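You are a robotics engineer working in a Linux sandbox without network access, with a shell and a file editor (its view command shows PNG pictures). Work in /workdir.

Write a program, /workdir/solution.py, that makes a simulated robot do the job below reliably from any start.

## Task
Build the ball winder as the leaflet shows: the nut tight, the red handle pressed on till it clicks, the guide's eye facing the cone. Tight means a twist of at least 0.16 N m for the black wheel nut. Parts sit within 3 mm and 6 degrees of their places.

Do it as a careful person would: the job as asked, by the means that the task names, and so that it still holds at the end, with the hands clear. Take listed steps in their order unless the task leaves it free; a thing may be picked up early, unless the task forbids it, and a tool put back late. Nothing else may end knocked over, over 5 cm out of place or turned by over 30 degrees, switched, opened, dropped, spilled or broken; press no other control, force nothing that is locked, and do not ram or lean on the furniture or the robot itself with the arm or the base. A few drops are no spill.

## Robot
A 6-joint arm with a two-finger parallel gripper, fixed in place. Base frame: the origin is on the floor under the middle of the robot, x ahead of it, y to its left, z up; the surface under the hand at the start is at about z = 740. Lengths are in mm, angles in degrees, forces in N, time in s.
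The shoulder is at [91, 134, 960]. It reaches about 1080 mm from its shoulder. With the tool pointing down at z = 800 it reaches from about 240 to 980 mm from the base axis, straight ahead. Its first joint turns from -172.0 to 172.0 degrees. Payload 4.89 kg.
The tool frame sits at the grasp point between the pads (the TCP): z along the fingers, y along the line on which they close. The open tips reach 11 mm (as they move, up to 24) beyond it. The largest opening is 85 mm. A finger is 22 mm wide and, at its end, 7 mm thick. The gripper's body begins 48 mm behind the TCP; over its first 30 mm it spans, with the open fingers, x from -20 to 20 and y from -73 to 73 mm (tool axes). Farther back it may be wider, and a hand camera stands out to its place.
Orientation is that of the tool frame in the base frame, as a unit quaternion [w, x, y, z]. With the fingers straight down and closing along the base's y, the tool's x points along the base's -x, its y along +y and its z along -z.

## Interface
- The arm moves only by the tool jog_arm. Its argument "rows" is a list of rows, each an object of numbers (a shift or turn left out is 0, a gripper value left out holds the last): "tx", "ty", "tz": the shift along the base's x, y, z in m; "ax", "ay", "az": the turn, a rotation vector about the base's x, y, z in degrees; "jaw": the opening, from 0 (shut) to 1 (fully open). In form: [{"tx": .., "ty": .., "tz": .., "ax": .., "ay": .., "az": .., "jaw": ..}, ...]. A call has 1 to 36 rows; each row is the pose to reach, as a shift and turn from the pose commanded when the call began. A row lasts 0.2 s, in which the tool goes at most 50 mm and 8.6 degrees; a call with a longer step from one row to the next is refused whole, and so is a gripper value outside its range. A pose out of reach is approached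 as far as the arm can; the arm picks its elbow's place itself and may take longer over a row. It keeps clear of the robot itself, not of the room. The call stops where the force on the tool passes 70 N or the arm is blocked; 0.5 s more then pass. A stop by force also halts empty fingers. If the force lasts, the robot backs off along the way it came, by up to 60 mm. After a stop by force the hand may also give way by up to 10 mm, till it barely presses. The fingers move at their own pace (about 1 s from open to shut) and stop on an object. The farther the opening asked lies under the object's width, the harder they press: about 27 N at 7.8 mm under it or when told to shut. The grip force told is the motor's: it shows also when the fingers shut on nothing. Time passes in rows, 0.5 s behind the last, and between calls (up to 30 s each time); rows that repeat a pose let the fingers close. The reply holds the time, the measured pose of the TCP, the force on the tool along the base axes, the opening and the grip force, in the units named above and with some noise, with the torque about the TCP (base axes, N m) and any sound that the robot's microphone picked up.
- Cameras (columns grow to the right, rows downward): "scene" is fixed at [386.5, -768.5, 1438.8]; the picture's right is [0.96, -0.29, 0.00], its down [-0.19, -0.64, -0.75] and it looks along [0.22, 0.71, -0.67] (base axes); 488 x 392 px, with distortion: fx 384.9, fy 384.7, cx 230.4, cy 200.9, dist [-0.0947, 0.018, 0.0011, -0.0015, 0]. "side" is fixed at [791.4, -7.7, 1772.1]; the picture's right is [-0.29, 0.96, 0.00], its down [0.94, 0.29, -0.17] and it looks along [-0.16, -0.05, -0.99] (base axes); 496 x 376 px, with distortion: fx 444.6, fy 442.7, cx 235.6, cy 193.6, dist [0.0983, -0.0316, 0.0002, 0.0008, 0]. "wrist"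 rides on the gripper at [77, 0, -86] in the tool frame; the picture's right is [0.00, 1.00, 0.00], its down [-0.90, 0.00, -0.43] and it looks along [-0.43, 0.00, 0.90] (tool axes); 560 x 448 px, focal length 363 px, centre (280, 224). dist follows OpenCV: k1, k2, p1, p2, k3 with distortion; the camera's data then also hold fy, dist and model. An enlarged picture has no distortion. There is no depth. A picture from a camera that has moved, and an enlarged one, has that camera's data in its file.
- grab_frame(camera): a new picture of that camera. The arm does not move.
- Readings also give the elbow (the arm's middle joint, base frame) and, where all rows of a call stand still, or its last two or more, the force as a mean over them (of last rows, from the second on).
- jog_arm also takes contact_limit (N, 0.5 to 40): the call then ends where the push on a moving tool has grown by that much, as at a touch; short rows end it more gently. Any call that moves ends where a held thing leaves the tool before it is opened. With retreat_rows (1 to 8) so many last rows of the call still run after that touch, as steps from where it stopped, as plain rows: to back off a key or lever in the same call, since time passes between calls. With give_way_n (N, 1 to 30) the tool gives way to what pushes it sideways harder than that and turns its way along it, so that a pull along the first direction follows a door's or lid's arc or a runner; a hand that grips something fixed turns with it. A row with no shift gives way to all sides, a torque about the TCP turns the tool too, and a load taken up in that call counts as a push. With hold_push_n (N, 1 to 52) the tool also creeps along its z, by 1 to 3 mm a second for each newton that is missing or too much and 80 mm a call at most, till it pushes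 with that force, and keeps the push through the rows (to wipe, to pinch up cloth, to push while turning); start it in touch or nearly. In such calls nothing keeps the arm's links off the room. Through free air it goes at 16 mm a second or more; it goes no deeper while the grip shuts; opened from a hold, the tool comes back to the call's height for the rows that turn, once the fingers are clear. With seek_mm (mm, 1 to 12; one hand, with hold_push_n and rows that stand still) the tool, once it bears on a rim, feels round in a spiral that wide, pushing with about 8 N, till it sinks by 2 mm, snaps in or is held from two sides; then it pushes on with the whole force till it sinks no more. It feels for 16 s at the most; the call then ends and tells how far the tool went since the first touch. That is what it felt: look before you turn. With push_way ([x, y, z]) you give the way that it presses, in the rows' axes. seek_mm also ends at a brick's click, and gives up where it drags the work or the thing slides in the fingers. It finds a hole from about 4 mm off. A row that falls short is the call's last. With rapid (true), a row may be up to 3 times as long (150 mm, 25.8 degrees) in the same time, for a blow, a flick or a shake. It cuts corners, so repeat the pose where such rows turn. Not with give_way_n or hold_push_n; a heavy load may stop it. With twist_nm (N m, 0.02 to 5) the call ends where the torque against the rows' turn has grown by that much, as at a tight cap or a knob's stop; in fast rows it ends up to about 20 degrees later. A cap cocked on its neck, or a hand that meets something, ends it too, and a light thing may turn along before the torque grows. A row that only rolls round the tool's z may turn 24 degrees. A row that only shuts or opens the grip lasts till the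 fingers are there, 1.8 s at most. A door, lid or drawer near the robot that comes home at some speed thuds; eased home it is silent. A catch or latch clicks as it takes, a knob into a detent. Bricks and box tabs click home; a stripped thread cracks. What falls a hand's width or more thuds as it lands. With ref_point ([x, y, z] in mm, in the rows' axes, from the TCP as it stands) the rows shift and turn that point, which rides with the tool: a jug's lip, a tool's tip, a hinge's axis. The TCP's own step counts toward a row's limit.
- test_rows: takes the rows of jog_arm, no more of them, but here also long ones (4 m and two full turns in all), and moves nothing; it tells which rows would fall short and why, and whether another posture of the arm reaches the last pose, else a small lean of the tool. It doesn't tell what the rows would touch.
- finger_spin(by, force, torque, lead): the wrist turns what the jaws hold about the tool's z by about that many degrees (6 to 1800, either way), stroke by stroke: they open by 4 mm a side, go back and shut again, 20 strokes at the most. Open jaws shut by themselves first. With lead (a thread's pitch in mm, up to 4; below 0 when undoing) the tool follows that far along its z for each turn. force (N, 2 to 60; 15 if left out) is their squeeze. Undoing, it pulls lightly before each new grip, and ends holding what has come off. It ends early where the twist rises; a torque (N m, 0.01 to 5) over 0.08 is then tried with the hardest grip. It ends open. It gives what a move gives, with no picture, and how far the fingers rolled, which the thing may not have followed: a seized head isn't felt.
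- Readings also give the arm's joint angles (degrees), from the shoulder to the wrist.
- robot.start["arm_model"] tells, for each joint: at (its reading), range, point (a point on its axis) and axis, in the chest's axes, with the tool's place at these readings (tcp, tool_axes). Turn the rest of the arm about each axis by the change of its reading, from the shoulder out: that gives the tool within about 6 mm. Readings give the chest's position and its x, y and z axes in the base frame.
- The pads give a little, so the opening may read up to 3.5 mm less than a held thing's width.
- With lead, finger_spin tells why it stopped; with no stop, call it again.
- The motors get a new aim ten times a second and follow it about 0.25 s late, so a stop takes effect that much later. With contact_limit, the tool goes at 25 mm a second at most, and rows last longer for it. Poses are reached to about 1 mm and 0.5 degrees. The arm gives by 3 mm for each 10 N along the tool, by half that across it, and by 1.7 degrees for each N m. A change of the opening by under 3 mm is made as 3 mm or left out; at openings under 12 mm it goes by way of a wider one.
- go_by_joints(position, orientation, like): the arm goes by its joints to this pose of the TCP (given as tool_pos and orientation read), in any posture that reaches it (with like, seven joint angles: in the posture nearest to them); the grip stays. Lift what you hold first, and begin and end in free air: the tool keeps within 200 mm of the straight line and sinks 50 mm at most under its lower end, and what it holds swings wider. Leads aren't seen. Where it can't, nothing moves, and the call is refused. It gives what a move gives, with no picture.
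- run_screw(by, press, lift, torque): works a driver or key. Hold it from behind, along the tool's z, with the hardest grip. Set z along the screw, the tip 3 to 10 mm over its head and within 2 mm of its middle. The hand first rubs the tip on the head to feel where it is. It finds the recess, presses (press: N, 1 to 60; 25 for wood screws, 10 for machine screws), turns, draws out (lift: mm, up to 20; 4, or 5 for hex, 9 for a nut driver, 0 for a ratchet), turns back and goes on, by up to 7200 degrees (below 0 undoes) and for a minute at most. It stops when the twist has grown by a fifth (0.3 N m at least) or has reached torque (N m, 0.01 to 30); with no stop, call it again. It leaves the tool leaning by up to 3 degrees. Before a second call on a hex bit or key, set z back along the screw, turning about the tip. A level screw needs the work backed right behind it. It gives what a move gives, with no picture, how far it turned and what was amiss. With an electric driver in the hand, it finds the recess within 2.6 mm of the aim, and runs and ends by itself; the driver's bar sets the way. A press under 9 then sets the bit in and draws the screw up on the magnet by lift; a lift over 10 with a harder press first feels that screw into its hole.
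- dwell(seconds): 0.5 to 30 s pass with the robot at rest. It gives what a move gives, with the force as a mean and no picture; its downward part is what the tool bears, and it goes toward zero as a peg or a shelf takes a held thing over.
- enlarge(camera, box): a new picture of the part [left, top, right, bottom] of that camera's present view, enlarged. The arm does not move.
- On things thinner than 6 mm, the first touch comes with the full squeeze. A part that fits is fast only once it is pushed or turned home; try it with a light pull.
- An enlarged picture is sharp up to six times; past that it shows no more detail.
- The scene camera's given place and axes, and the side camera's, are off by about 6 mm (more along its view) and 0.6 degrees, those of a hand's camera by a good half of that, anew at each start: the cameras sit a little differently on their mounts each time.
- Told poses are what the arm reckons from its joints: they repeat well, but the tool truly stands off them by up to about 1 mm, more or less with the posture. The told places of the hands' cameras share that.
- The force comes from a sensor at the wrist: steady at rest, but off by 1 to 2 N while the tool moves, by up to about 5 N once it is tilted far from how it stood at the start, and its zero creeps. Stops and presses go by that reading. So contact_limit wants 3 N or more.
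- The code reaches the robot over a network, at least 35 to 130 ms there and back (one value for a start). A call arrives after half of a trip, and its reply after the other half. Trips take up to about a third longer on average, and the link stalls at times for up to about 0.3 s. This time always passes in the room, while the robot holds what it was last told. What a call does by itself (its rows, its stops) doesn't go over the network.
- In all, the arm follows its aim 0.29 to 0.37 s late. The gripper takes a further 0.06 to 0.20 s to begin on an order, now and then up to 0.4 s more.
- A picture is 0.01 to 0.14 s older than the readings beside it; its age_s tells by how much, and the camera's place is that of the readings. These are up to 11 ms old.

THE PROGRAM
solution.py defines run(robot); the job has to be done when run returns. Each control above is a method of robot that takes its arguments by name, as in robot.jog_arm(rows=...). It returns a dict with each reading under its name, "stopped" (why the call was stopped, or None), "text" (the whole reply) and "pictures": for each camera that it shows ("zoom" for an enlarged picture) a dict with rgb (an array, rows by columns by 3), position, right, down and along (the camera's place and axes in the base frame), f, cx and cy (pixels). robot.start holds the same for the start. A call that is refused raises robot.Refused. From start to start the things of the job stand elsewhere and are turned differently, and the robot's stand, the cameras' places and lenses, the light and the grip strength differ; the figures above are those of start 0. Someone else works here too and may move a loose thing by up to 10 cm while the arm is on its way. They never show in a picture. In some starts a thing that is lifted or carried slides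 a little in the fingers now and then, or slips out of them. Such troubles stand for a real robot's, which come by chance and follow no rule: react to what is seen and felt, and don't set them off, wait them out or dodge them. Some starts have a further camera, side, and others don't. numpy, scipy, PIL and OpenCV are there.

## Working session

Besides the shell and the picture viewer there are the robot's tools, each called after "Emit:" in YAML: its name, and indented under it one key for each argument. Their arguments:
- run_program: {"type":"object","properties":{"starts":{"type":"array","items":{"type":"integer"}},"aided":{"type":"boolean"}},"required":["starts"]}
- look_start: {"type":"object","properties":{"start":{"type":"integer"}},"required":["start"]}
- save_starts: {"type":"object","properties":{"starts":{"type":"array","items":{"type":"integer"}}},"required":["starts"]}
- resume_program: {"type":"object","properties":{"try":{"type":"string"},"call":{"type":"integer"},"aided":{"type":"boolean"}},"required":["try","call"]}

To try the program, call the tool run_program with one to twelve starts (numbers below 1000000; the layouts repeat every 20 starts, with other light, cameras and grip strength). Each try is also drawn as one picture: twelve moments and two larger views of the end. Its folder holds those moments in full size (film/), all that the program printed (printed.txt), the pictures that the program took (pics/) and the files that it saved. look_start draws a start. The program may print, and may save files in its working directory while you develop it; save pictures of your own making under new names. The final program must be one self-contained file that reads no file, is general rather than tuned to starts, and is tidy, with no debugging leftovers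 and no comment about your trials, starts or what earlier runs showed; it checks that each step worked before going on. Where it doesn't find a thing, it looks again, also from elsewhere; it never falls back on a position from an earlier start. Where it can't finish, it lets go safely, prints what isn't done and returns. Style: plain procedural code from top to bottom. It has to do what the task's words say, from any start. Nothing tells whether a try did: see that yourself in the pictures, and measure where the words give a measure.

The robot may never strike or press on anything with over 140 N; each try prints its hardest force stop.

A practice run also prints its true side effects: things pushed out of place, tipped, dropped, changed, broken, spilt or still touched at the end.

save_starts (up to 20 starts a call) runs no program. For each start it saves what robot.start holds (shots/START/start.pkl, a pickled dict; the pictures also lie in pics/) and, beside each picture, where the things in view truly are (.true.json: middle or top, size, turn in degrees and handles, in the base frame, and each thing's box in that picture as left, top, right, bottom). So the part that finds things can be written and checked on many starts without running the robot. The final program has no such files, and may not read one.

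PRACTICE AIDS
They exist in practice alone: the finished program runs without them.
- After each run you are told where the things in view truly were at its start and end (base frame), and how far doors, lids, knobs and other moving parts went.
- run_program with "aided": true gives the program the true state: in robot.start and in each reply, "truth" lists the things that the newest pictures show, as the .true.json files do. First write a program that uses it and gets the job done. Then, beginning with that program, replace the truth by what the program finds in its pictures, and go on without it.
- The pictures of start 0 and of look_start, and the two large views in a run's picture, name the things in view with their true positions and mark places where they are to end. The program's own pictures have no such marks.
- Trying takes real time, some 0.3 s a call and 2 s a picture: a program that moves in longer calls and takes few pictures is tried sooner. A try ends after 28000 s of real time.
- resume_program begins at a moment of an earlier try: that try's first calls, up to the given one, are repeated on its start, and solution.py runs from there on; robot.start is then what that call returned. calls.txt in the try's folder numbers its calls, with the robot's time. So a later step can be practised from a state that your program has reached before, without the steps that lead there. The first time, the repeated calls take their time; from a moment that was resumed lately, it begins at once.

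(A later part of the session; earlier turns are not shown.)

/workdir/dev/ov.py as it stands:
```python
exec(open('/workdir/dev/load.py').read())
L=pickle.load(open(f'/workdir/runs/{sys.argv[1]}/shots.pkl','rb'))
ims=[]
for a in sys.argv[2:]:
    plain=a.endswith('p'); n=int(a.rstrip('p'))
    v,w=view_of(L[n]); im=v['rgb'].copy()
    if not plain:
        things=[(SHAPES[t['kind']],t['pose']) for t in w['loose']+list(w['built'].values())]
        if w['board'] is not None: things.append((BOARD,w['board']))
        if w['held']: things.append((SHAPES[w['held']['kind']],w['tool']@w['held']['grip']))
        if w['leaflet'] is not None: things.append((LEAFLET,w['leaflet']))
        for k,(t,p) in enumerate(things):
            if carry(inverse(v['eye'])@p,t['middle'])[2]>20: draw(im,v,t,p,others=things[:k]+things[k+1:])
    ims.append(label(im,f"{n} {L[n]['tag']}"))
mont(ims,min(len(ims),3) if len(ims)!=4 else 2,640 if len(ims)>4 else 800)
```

View /workdir/runs/013_start0/film.png

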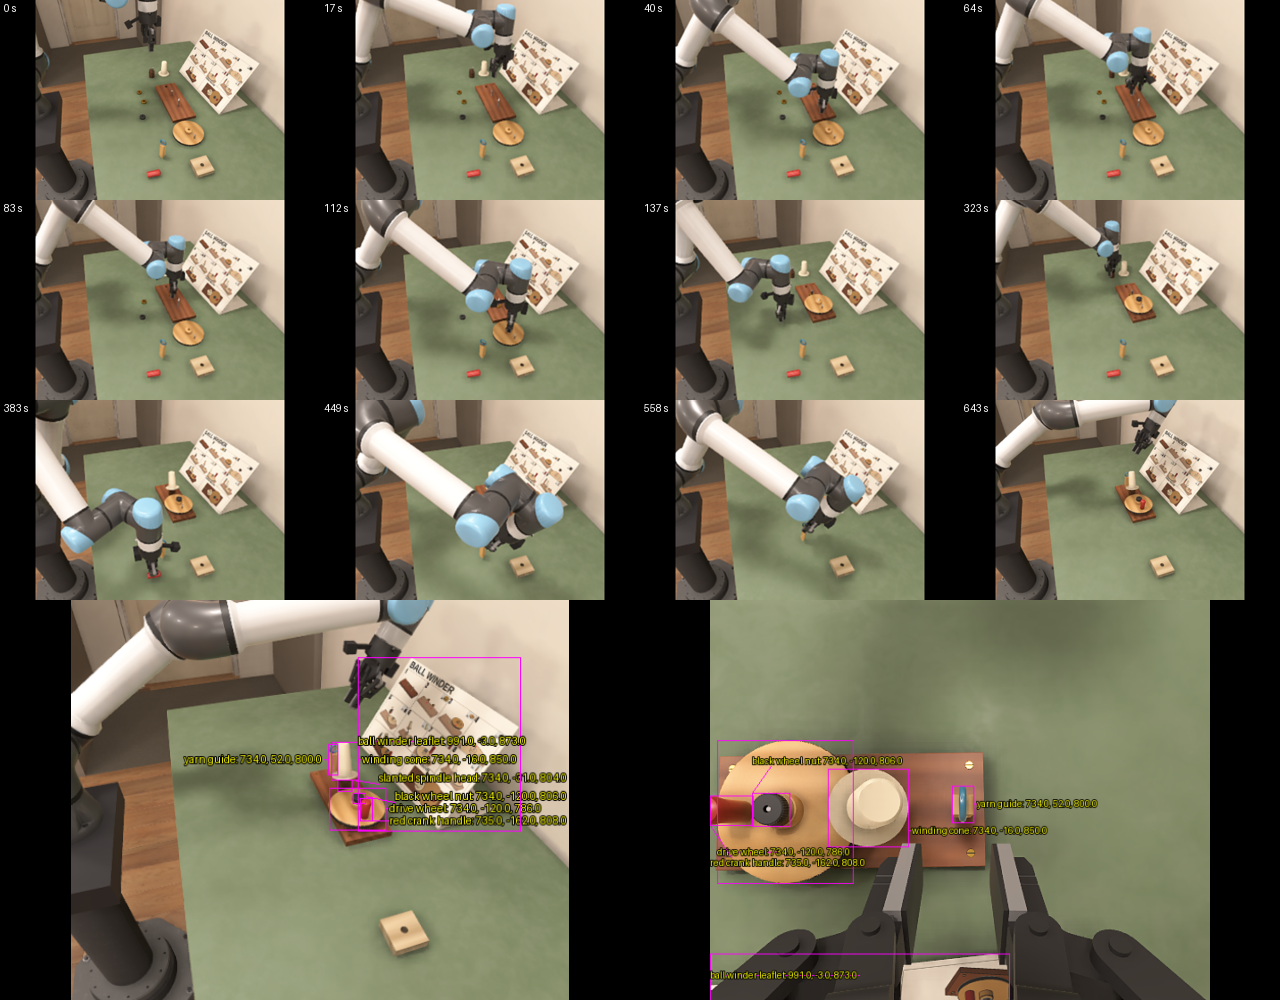

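```bash
cd /workdir; python3 dev/ov.py 013_start0 46 47 48 53 55 63 66 67 68; cat runs/013_start0/calls.txt | sed -n '120,150p' | cut -c1-200
```

```text
120 381.2 s jog_arm
121 382.9 s jog_arm
122 384.6 s jog_arm
123 388.3 s jog_arm
124 388.4 s grab_frame
125 388.7 s enlarge
126 391.3 s jog_arm
127 396.9 s jog_arm
128 400.0 s jog_arm
129 400.1 s enlarge
130 404.3 s jog_arm
131 405.8 s jog_arm
132 413.1 s jog_arm
133 413.2 s enlarge
134 416.8 s jog_arm
135 418.1 s jog_arm
136 420.4 s jog_arm
137 420.5 s grab_frame
138 421.8 s jog_arm
139 426.9 s jog_arm
140 429.4 s jog_arm
141 431.2 s jog_arm
142 433.7 s jog_arm
143 436.7 s jog_arm
144 440.6 s jog_arm
145 442.2 s jog_arm
146 444.1 s jog_arm
147 444.2 s enlarge
148 445.8 s jog_arm
149 449.3 s jog_arm
150 449.4 s enlarge
```

View /workdir/pics/m.png

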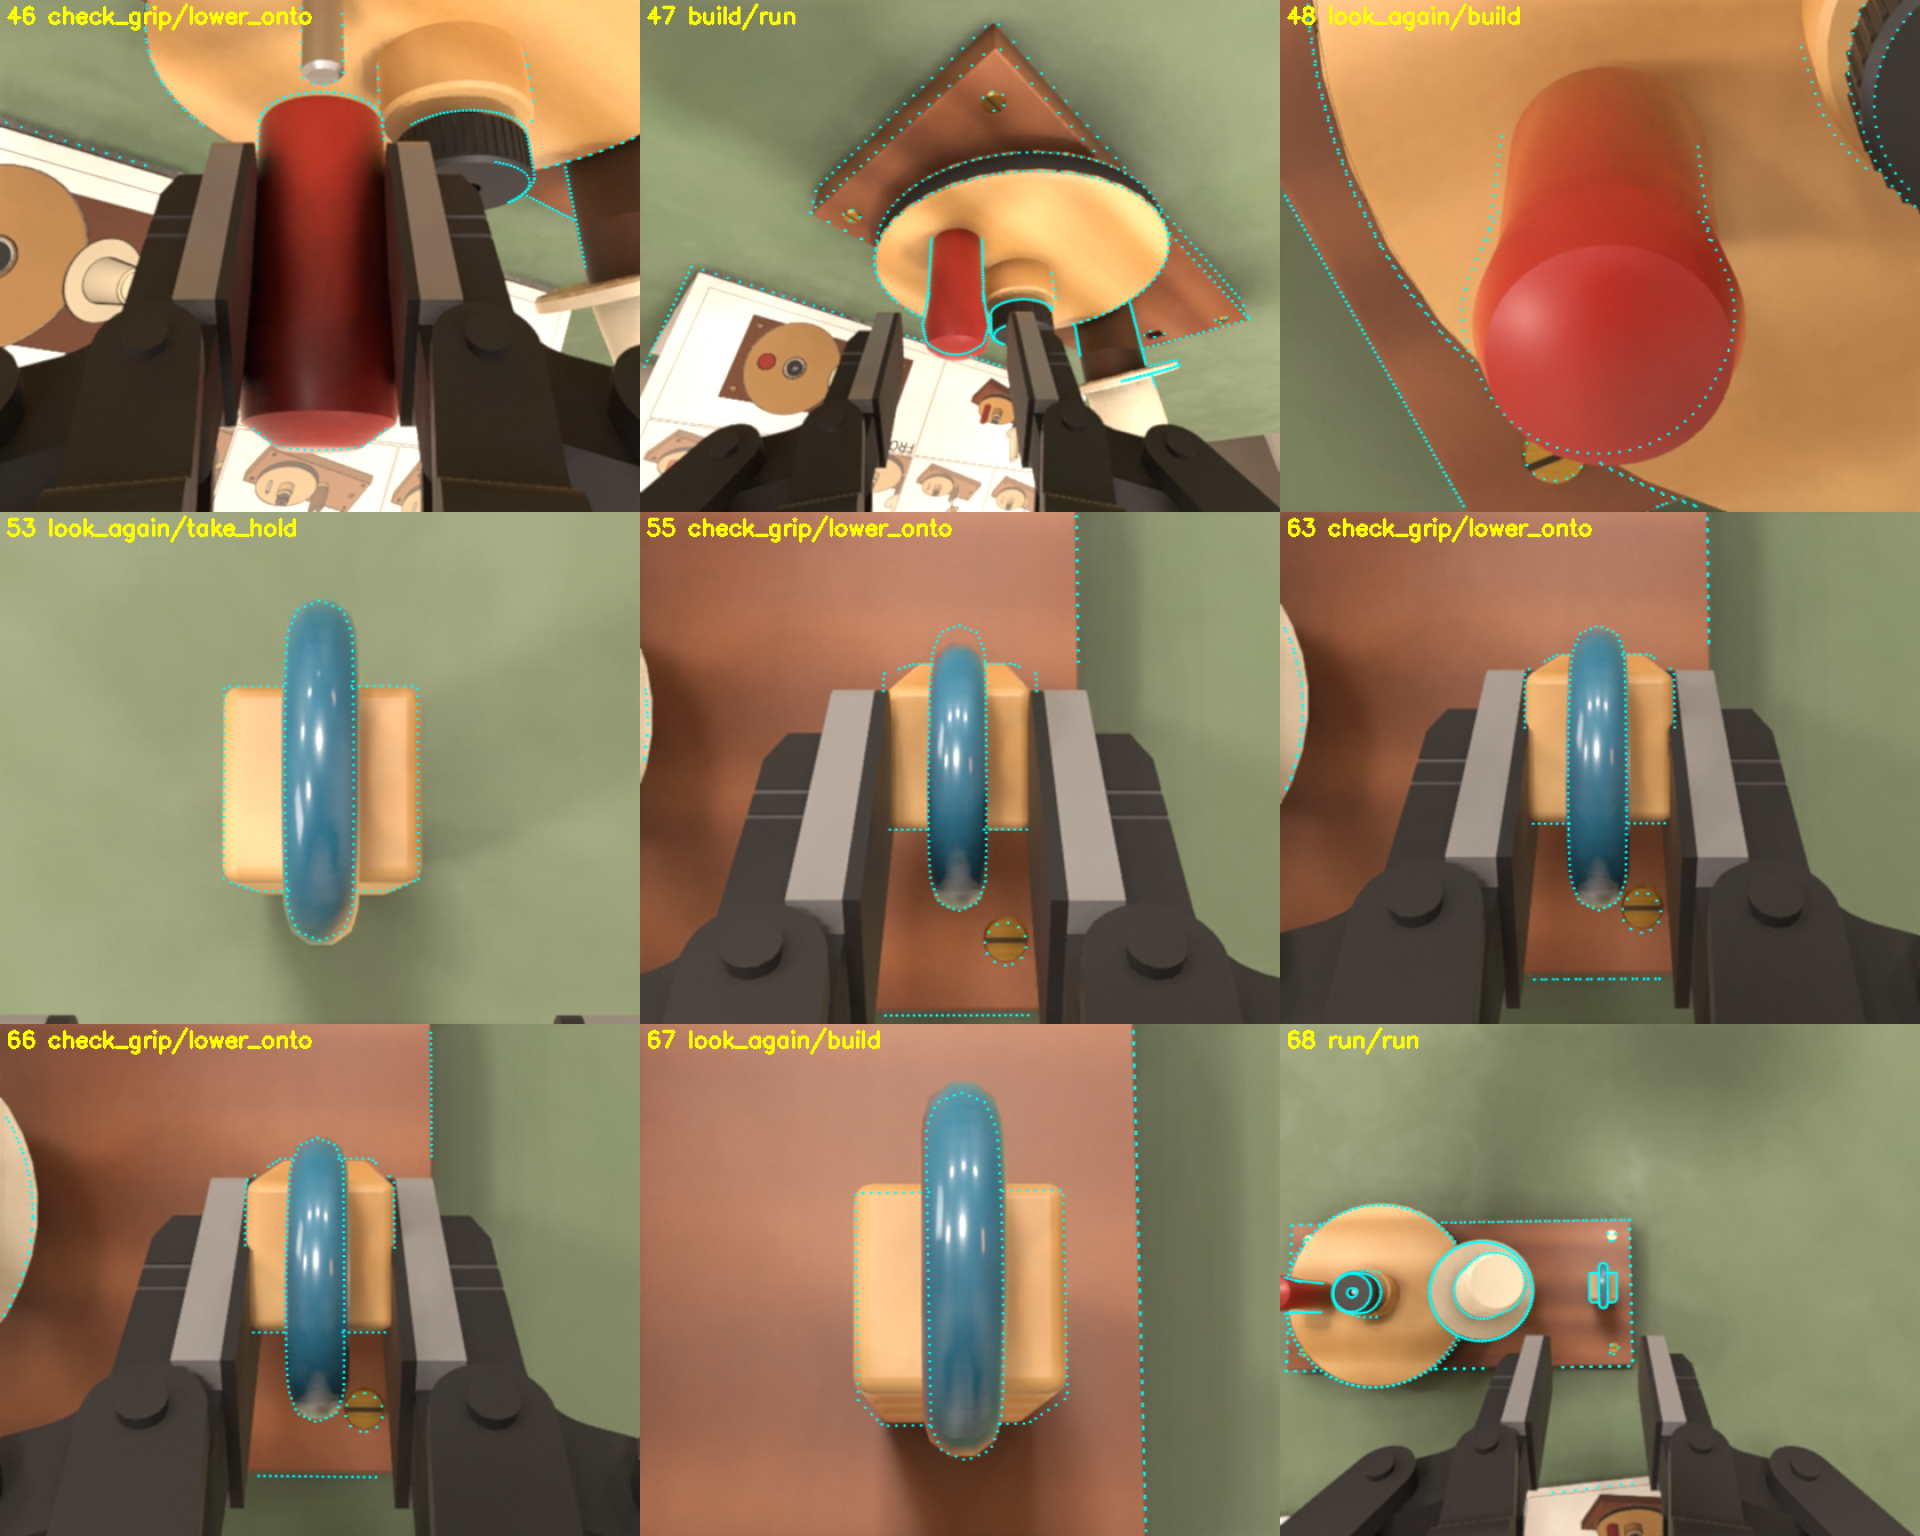

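```bash
cd /workdir; wc -l src/*.py dev/*; cat src/a_geom.py src/b_kit.py src/c_fit.py
```

```text
    94 src/a_geom.py
   105 src/b_kit.py
   156 src/c_fit.py
   252 src/d_arm.py
   203 src/e_see.py
   187 src/f_find.py
   179 src/g_grip.py
   116 src/h_job.py
    10 src/y_world.py
    27 src/z_run.py
     2 dev/build.sh
    78 dev/c_fit_old.py
    36 dev/col1.py
    21 dev/dev_sheet.py
     9 dev/dev_truth.py
    27 dev/devlib.py
    51 dev/fitdev.py
    14 dev/handm.py
     2 dev/last.sh
    58 dev/lib0.py
    36 dev/load.py
    14 dev/m_base.py
     8 dev/m_f.py
    32 dev/m_parts.py
    15 dev/mont.py
    16 dev/o2.py
     8 dev/o3.py
    10 dev/o4.py
     7 dev/o_board.py
    14 dev/o_leaf.py
    15 dev/ov.py
    17 dev/rect.py
    22 dev/t1.py
    24 dev/t2.py
    36 dev/t3.py
    20 dev/t4.py
    14 dev/t5.py
    82 dev/t6.py
     4 dev/tl.py
  2021 total
import functools

import cv2
import numpy as np
from scipy.spatial import ConvexHull
from scipy.spatial.transform import Rotation

# ---------------------------------------------------------------- frames

X, Y, Z = np.eye(3)


def shift(x=0.0, y=0.0, z=0.0):
    frame = np.eye(4)
    frame[:3, 3] = x, y, z
    return frame


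def turn(vector):
    """Frame turned by a rotation vector in degrees."""
    frame = np.eye(4)
    frame[:3, :3] = cv2.Rodrigues(np.radians(np.asarray(vector, float)))[0]
    return frame


def nudge(six):
    return shift(*six[:3]) @ turn(six[3:6])


def inverse(frame):
    result = np.eye(4)
    result[:3, :3] = frame[:3, :3].T
    result[:3, 3] = -frame[:3, :3].T @ frame[:3, 3]
    return result


def carry(frame, points):
    return np.asarray(points, float) @ frame[:3, :3].T + frame[:3, 3]


def turn_between(a, b):
    """Rotation vector (degrees, base axes) that takes frame a to frame b."""
    return Rotation.from_matrix(b[:3, :3] @ a[:3, :3].T).as_rotvec(degrees=True)


def bearing(vector):
    return float(np.degrees(np.arctan2(vector[1], vector[0])))


def wrap(angle):
    return (angle + 180.0) % 360.0 - 180.0


def angle_between(a, b):
    return float(np.degrees(np.arccos(np.clip(a @ b / np.linalg.norm(a) / np.linalg.norm(b), -1, 1))))


# ---------------------------------------------------------------- shapes


def ring(radius, z, x=0.0, y=0.0, corners=40):
    a = np.arange(corners) * 2 * np.pi / corners
    return np.stack([x + radius * np.cos(a), y + radius * np.sin(a), np.full(corners, float(z))], 1)


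def lathe(profile, x=0.0, y=0.0, corners=40):
    return np.vstack([ring(radius, z, x, y, corners) for radius, z in profile])


def oblong(x0, x1, y0, y1, z):
    return np.array([[x0, y0, z], [x1, y0, z], [x1, y1, z], [x0, y1, z]], float)


def block(x0, x1, y0, y1, z0, z1):
    return np.vstack([oblong(x0, x1, y0, y1, z0), oblong(x0, x1, y0, y1, z1)])


def shape(solids, rims=()):
    """A thing as convex solids, plus closed lines that show on its faces."""
    pieces = list(solids) + list(rims)
    ends = np.cumsum([0] + [len(p) for p in pieces])
    spans = [np.arange(a, b) for a, b in zip(ends, ends[1:])]
    points = np.vstack(pieces)
    middle = (points.min(0) + points.max(0)) / 2
    return {"points": points, "solids": spans[:len(solids)], "rims": spans[len(solids):],
            "faces": [np.unique(ConvexHull(s).equations.round(5), axis=0) for s in solids],
            "middle": middle, "radius": np.linalg.norm(points - middle, axis=1).max()}


def distances(thing, points):
    """Distance of each point (thing's frame) from the thing; negative inside."""
    return np.min([(points @ faces[:, :3].T + faces[:, 3]).max(1) for faces in thing["faces"]], axis=0)


# ---------------------------------------------------------------- the kit
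# A part's frame sits in the middle of its underside, z up its axis.  The board's frame sits in the
# middle of its top face, y pointing from the wheel's pin to the guide's socket.

BOARD_HEIGHT = 18.0
WHEEL_PIN, SPINDLE_PIN, SOCKET = -55.2, 33.6, 117.05
SLANT = shift(z=42) @ turn(20 * Y)
CRANK = shift(42, 0, 13)


def slanted_rim(radius):
    rim = ring(radius, 0)
    rim[:, 2] = SLANT[2, 3] - rim[:, 0] * SLANT[0, 2] / SLANT[2, 2]
    return rim


def eye_ring():
    loops = [ring(11.55 + 2.65 * np.cos(a), 2.65 * np.sin(a), corners=28) for a in np.radians([-90, -45, 0, 45, 90])]
    return carry(shift(z=95.5) @ turn(90 * Y), np.vstack(loops))


BOARD = shape(
    [block(-60, 60, -140.2, 140.2, -BOARD_HEIGHT + 0.5, -1),
     lathe([(4.95, 0), (4.95, 33), (4, 33.9)], y=SPINDLE_PIN, corners=20),
     lathe([(4.95, 0), (4.95, 40.8), (4.5, 41.3)], y=WHEEL_PIN, corners=20),
     lathe([(3, 39), (3, 51.4), (2.4, 52)], y=WHEEL_PIN, corners=16)],
    [oblong(-60, 60, -140.2, 140.2, -1), oblong(-6.25, 6.25, SOCKET - 6.25, SOCKET + 6.25, -0.9)]
    + [ring(4.15, 0, 46.05 * a, 125.05 * b, 16) for a in (1, -1) for b in (1, -1)])
FITTINGS = shape([BOARD["points"][span] for span in BOARD["solids"][1:]], [BOARD["points"][BOARD["rims"][1]]])
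CRANK_PIN = shape([lathe([(3.9, 13), (3.9, 35.3), (3.2, 36)], x=42, corners=16)], [ring(3.2, 36, x=42, corners=16)])

SHAPES = {
    "bush": shape([lathe([(13.5, 0), (14, 0.5), (14, 9.5), (13.5, 10)])], [ring(5.27, 10), ring(5.27, 0)]),
    "wheel": shape([lathe([(69.7, 3.3), (69.7, 13)], corners=64), lathe([(17, 0), (17, 29), (16, 30)]),
                    CRANK_PIN["points"][CRANK_PIN["solids"][0]]],
                   [ring(69.6, 13, corners=64), ring(5.2, 30)]),
    "nut": shape([lathe([(14.1, 3.3), (14.1, 13), (13, 14)]), lathe([(7, 0), (7, 5)], corners=20)],
                 [ring(3.3, 14, corners=20), ring(13, 14)]),
    "spindle": shape([np.vstack([ring(17.7, 0), slanted_rim(17.7)]),
                      carry(SLANT, lathe([(5, 0), (5, 29), (4, 30)], corners=20))], [slanted_rim(17.7)]),
    "cone": shape([lathe([(34, 0), (34, 3)]), lathe([(19, 3), (15.5, 82.3), (13.3, 85.3)])], [ring(34, 3)]),
    "handle": shape([lathe([(10.7, 0), (11, 0.5), (11, 31)]),
                     lathe([(9, 15), (11, 29.7), (12.5, 42), (10.9, 47.8), (6.5, 50.8)])],
                    [ring(10.9, 0), ring(4.2, 0, corners=20)]),
    "guide": shape([block(-6, 6, -6, 6, 0, 15), block(-8.85, 8.85, -8.85, 8.85, 14.1, 82.4), eye_ring()]),
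    "offcut": shape([block(-35, 35, -35, 35, 0, 22)], [oblong(-35, 35, -35, 35, 22)]),
}
LEAFLET = shape([np.vstack([oblong(0, 3, -210, 210, 0), oblong(132, 135, -210, 210, 265)])])
LEAFLET_ROOM = shape([np.vstack([oblong(-4, 195, -215, 215, 0), oblong(128, 145, -215, 215, 270)]),
                      block(205, 600, -900, 900, 0, 1200)])
UNSEEN = shape([block(-1500, 1500, -1500, 1500, -300, 0)])


def lying(tilt, spin=0.0):
    return turn(tilt * Y) @ turn(spin * Z)


# rests: the ways a thing can lie, the usual one first.  zone: the stretch of its axis where the pads may bear,
# width: its width there.  entry: how far above its seat it is clear of its pin or socket.
PARTS = {
    "bush": {"colours": ["brass"], "rests": [lying(0), lying(90)], "round": True,
             "width": 28, "zone": (2, 10), "entry": 34},
    "wheel": {"colours": ["beech"], "rests": [lying(0)], "round": False,
              "width": 34, "zone": (15.5, 30), "entry": 43},
    "nut": {"colours": ["black"], "rests": [lying(0), lying(90), lying(180)], "round": True,
            "width": 28, "zone": (4, 14), "entry": 12},
    "spindle": {"colours": ["walnut"], "rests": [lying(0)] + [lying(90, a) for a in range(0, 360, 45)], "round": False,
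                "width": 36, "zone": (15, 36), "entry": 24},
    "cone": {"colours": ["cream"], "rests": [lying(0), lying(103)], "round": True,
             "width": 35, "zone": (30, 60), "entry": 30},
    "handle": {"colours": ["red"], "rests": [lying(88), lying(0), lying(180)], "round": True,
               "width": 22, "zone": (7, 30), "entry": 23},
    "guide": {"colours": ["beech", "blue"], "rests": [lying(0), lying(90), lying(87, 90)], "round": False,
              "width": 18, "zone": (60, 82), "entry": 14},
    "offcut": {"colours": ["pine", "cream"], "rests": [lying(0)], "round": False},
}

# Colours as seen against the bench: log(red / green), log(blue / green), log(green); a spread for each.
COLOURS = {
    "bench": [((0, 0, -0.15), (0.03, 0.045, 0.5))],
    "brass": [((0.33, -0.55, -0.2), (0.07, 0.2, 0.4)), ((0.17, -0.28, 0.4), (0.07, 0.12, 0.3)),
              ((0.2, -0.6, -0.6), (0.08, 0.25, 0.4))],
    "beech": [((0.34, -0.18, 0.1), (0.045, 0.07, 0.3)), ((0.25, -0.1, 0.5), (0.05, 0.07, 0.15))],
    "pine": [((0.22, 0.0, 0.25), (0.03, 0.05, 0.25))],
    "cream": [((0.14, 0.13, 0.45), (0.04, 0.07, 0.25))],
    "black": [((0.12, 0.22, -0.75), (0.04, 0.06, 0.35))],
    "walnut": [((0.4, -0.05, -0.9), (0.11, 0.15, 0.25))],
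    "red": [((1.05, 0.1, -0.6), (0.18, 0.1, 0.4))],
    "blue": [((-0.2, 0.33, -0.15), (0.2, 0.09, 0.35))],
    "teak": [((0.57, -0.05, -0.25), (0.08, 0.09, 0.25))],
}

# The job in the leaflet's order: name, kind of part, what it goes on, and its place there.
STEPS = [
    ("spindle's bush", "bush", "board", shift(0, SPINDLE_PIN, 0)),
    ("wheel's bush", "bush", "board", shift(0, WHEEL_PIN, 0)),
    ("wheel", "wheel", "board", shift(0, WHEEL_PIN, 10) @ turn(-90 * Z)),
    ("nut", "nut", "board", shift(0, WHEEL_PIN, 41.3)),
    ("spindle", "spindle", "board", shift(0, SPINDLE_PIN, 10) @ turn(90 * Z)),
    ("cone", "cone", "spindle", SLANT),
    ("handle", "handle", "wheel", CRANK),
    ("guide", "guide", "board", shift(0, SOCKET, -14) @ turn(90 * Z)),
]


# ---------------------------------------------------------------- fitting shapes to pictures


def pixels(view, points):
    """Pixel places of points given in the camera's frame."""
    return points[..., :2] / np.maximum(points[..., 2:], 1.0) * view["f"] + view["middle"]


def sample(image, places):
    flat = places.reshape(-1, places.shape[-2], 2).astype(np.float32)
    values = cv2.remap(image, flat[..., 0], flat[..., 1], cv2.INTER_LINEAR, borderMode=cv2.BORDER_REPLICATE)
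    return values.reshape(places.shape[:-1] + image.shape[2:])


def hidden(points, thing, pose, margin):
    """Which points (camera's frame) the thing covers, grown by the margin."""
    back = inverse(pose)
    local, eye = carry(back, points), back[:3, 3]
    covered = np.zeros(len(points), bool)
    for faces in thing["faces"]:
        near = faces[:, :3] @ eye + faces[:, 3] - margin
        far = local @ faces[:, :3].T + faces[:, 3] - margin
        cut = near / np.where(np.abs(near - far) < 1e-9, 1e-9, near - far)
        enter = np.where(near > 0, np.where(far > 0, 2.0, cut), 0.0).max(1)
        leave = np.where((near <= 0) & (far > 0), cut, 1.0).min(1)
        covered |= enter < leave
    return covered


def outline(thing, pose, view, covers):
    """Points (thing's frame) on the edges that the camera should see, and their normals in the picture."""
    flat = pixels(view, carry(pose, thing["points"]))
    loops = [span[cv2.convexHull(flat[span].astype(np.float32), returnPoints=False).ravel()]
             for span in thing["solids"]] + thing["rims"]
    first, second = np.concatenate(loops), np.concatenate([np.roll(loop, -1) for loop in loops])
    step = flat[second] - flat[first]
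    length = np.linalg.norm(step, axis=1) + 1e-9
    ends = np.cumsum(length)
    along = np.arange(0.0, ends[-1], max(np.clip(ends[-1] / 500, 1.0, 5.0), ends[-1] / 4000))
    index = np.searchsorted(ends, along)
    share = (1 - (ends[index] - along) / length[index])[:, None]
    points = thing["points"][first[index]] * (1 - share) + thing["points"][second[index]] * share
    normal = (step / length[:, None])[index][:, ::-1] * [1, -1]
    ahead = carry(pose, points)
    place = pixels(view, ahead)
    seen = (place > 3).all(1) & (place < view["size"] - 4).all(1) & (ahead[:, 2] > 30)
    seen[seen] = ~hidden(ahead[seen], thing, pose, -0.25)
    for other, other_pose, margin in covers:
        seen[seen] = ~hidden(ahead[seen], other, other_pose, margin)
    return points[seen], normal[seen]


def contrast(view, places, normal, blur):
    """Colour step across the normals; places is (..., points, 2)."""
    if blur not in view["slopes"]:
        smooth = cv2.GaussianBlur(view["lab"], (0, 0), blur)
        view["slopes"][blur] = [cv2.Sobel(smooth, cv2.CV_32F, k, 1 - k, scale=blur / 3.2) for k in (1, 0)]
    across, down = view["slopes"][blur]
    return np.linalg.norm(sample(across, places) * normal[:, :1] + sample(down, places) * normal[:, 1:], axis=-1)


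def nearest_edges(view, place, normal, reach):
    """Offset along each normal to the best edge within reach (pixels), and a weight for it."""
    offsets = np.arange(-np.ceil(reach) - 1, np.ceil(reach) + 1.1, 0.5)
    power = contrast(view, place + offsets[:, None, None] * normal, normal, 1.0)
    inner = power[1:-1]
    peaks = (inner >= power[:-2]) & (inner > power[2:])
    merit = np.sqrt(inner) * peaks * np.exp(-0.5 * (offsets[1:-1, None] / reach) ** 2)
    best, column = merit.argmax(0) + 1, np.arange(len(place))
    before, top, after = (power[np.clip(best + k, 0, len(offsets) - 1), column] for k in (-2, 0, 2))
    offset = offsets[best] + np.clip(0.5 * (before - after) / np.minimum(before - 2 * top + after, -1e-6), -1, 1)
    return offset, np.clip((top - 1.8) / 5.0, 0, 1) * (merit.max(0) > 0)


def linearise(thing, view, placing, x, covers):
    """The outline's pixels and normals, their change with each unknown, and the size of a pixel in mm."""
    pose = placing(x, view)
    points, normal = outline(thing, pose, view, covers(view))
    if len(points) < 12:
        return None
    ahead = carry(pose, points)
    place = pixels(view, ahead)
    change = [pixels(view, carry(placing(x + 0.01 * unit, view), points)) - place for unit in np.eye(len(x))]
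    return place, normal, np.array(change) / 0.01, ahead[:, 2].mean() / view["f"]


def rough_fit(thing, view, placing, spread, covers):
    """Random search for the unknowns that lay the outline on the strongest edges."""
    draws = np.random.default_rng(0).uniform(-1, 1, (900, len(spread)))
    draws[0] = 0
    x = np.zeros(len(spread))
    for width, blur_mm in ((2.0, 1.2), (0.8, 0.7), (0.3, 0.4)):
        line = linearise(thing, view, placing, x, covers)
        if line is None:
            break
        place, normal, change, scale = line
        thin = slice(None, None, 1 + len(place) // 160)
        steps = draws * spread * width
        moved = place[thin] + np.einsum("hk,knc->hnc", steps, change[:, thin])
        power = contrast(view, moved, normal[thin], float(np.clip(round(blur_mm / scale), 1, 8)))
        stray = (((x + steps) / np.maximum(spread, 1e-6)) ** 2).sum(1)
        x = x + steps[((power / (power + 12.0)).mean(1) - 0.002 * stray).argmax()]
    return x


def fine_fit(thing, views, placing, spread, covers, x=None, reaches=(1.5, 1.0, 0.7, 0.5, 0.5)):
    """Robust least squares on the edges; gives the unknowns and the share of the outline that lies on edges."""
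    spread = np.maximum(spread, 1e-4)
    x = np.zeros(len(spread)) if x is None else x
    quality = 0.0
    for reach in reaches:
        slopes, gaps, weights, slack = [], [], [], []
        for view in views:
            line = linearise(thing, view, placing, x, covers)
            if line is None:
                continue
            place, normal, change, scale = line
            offset, weight = nearest_edges(view, place, normal, max(reach / scale, 1.5))
            slopes.append((change * normal).sum(2).T * scale)
            gaps.append(offset * scale)
            weights.append(weight)
            slack.append(np.full(len(place), max(0.4, scale)))
        if not gaps:
            return x, 0.0
        slopes, gaps, weights, slack = map(np.concatenate, (slopes, gaps, weights, slack))
        noise = np.maximum(reach, slack) / 2.5
        step = np.zeros(len(x))
        for _ in range(6):
            trust = weights / (noise ** 2 + (gaps - slopes @ step) ** 2) * 40 * len(views) / len(gaps)
            step = np.linalg.solve((slopes.T * trust) @ slopes + np.diag(spread ** -2.0),
                                   (slopes.T * trust) @ gaps - x / spread ** 2)
        x = x + step
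        quality = float(np.mean((weights > 0.15) & (np.abs(gaps - slopes @ step) < slack)))
    return x, quality


def refine(thing, view, pose, spread, axes=None, others=(), rough=True):
    """Better pose (base frame) of a thing in one picture, and how well it fits.

    spread: how far it may shift (mm) and turn (degrees) in the given frame, by default the base's axes at
    its middle.  others: (shape, pose) of things that may stand in front of it.
    """
    axes = shift(*carry(pose, thing["middle"])) if axes is None else axes
    before, after = inverse(view["eye"]) @ axes, inverse(axes) @ pose
    covered = view["covers"] + [(other, inverse(view["eye"]) @ at, 0.6) for other, at in others]
    spread = np.asarray(spread, float)

    def placing(x, _):
        return before @ nudge(x) @ after

    starts = [np.zeros(6)] + ([rough_fit(thing, view, placing, spread, lambda _: covered)] if rough else [])
    x, quality = max((fine_fit(thing, [view], placing, spread, lambda _: covered, start) for start in starts),
                     key=lambda result: result[1])
    return axes @ nudge(x) @ after, quality
```

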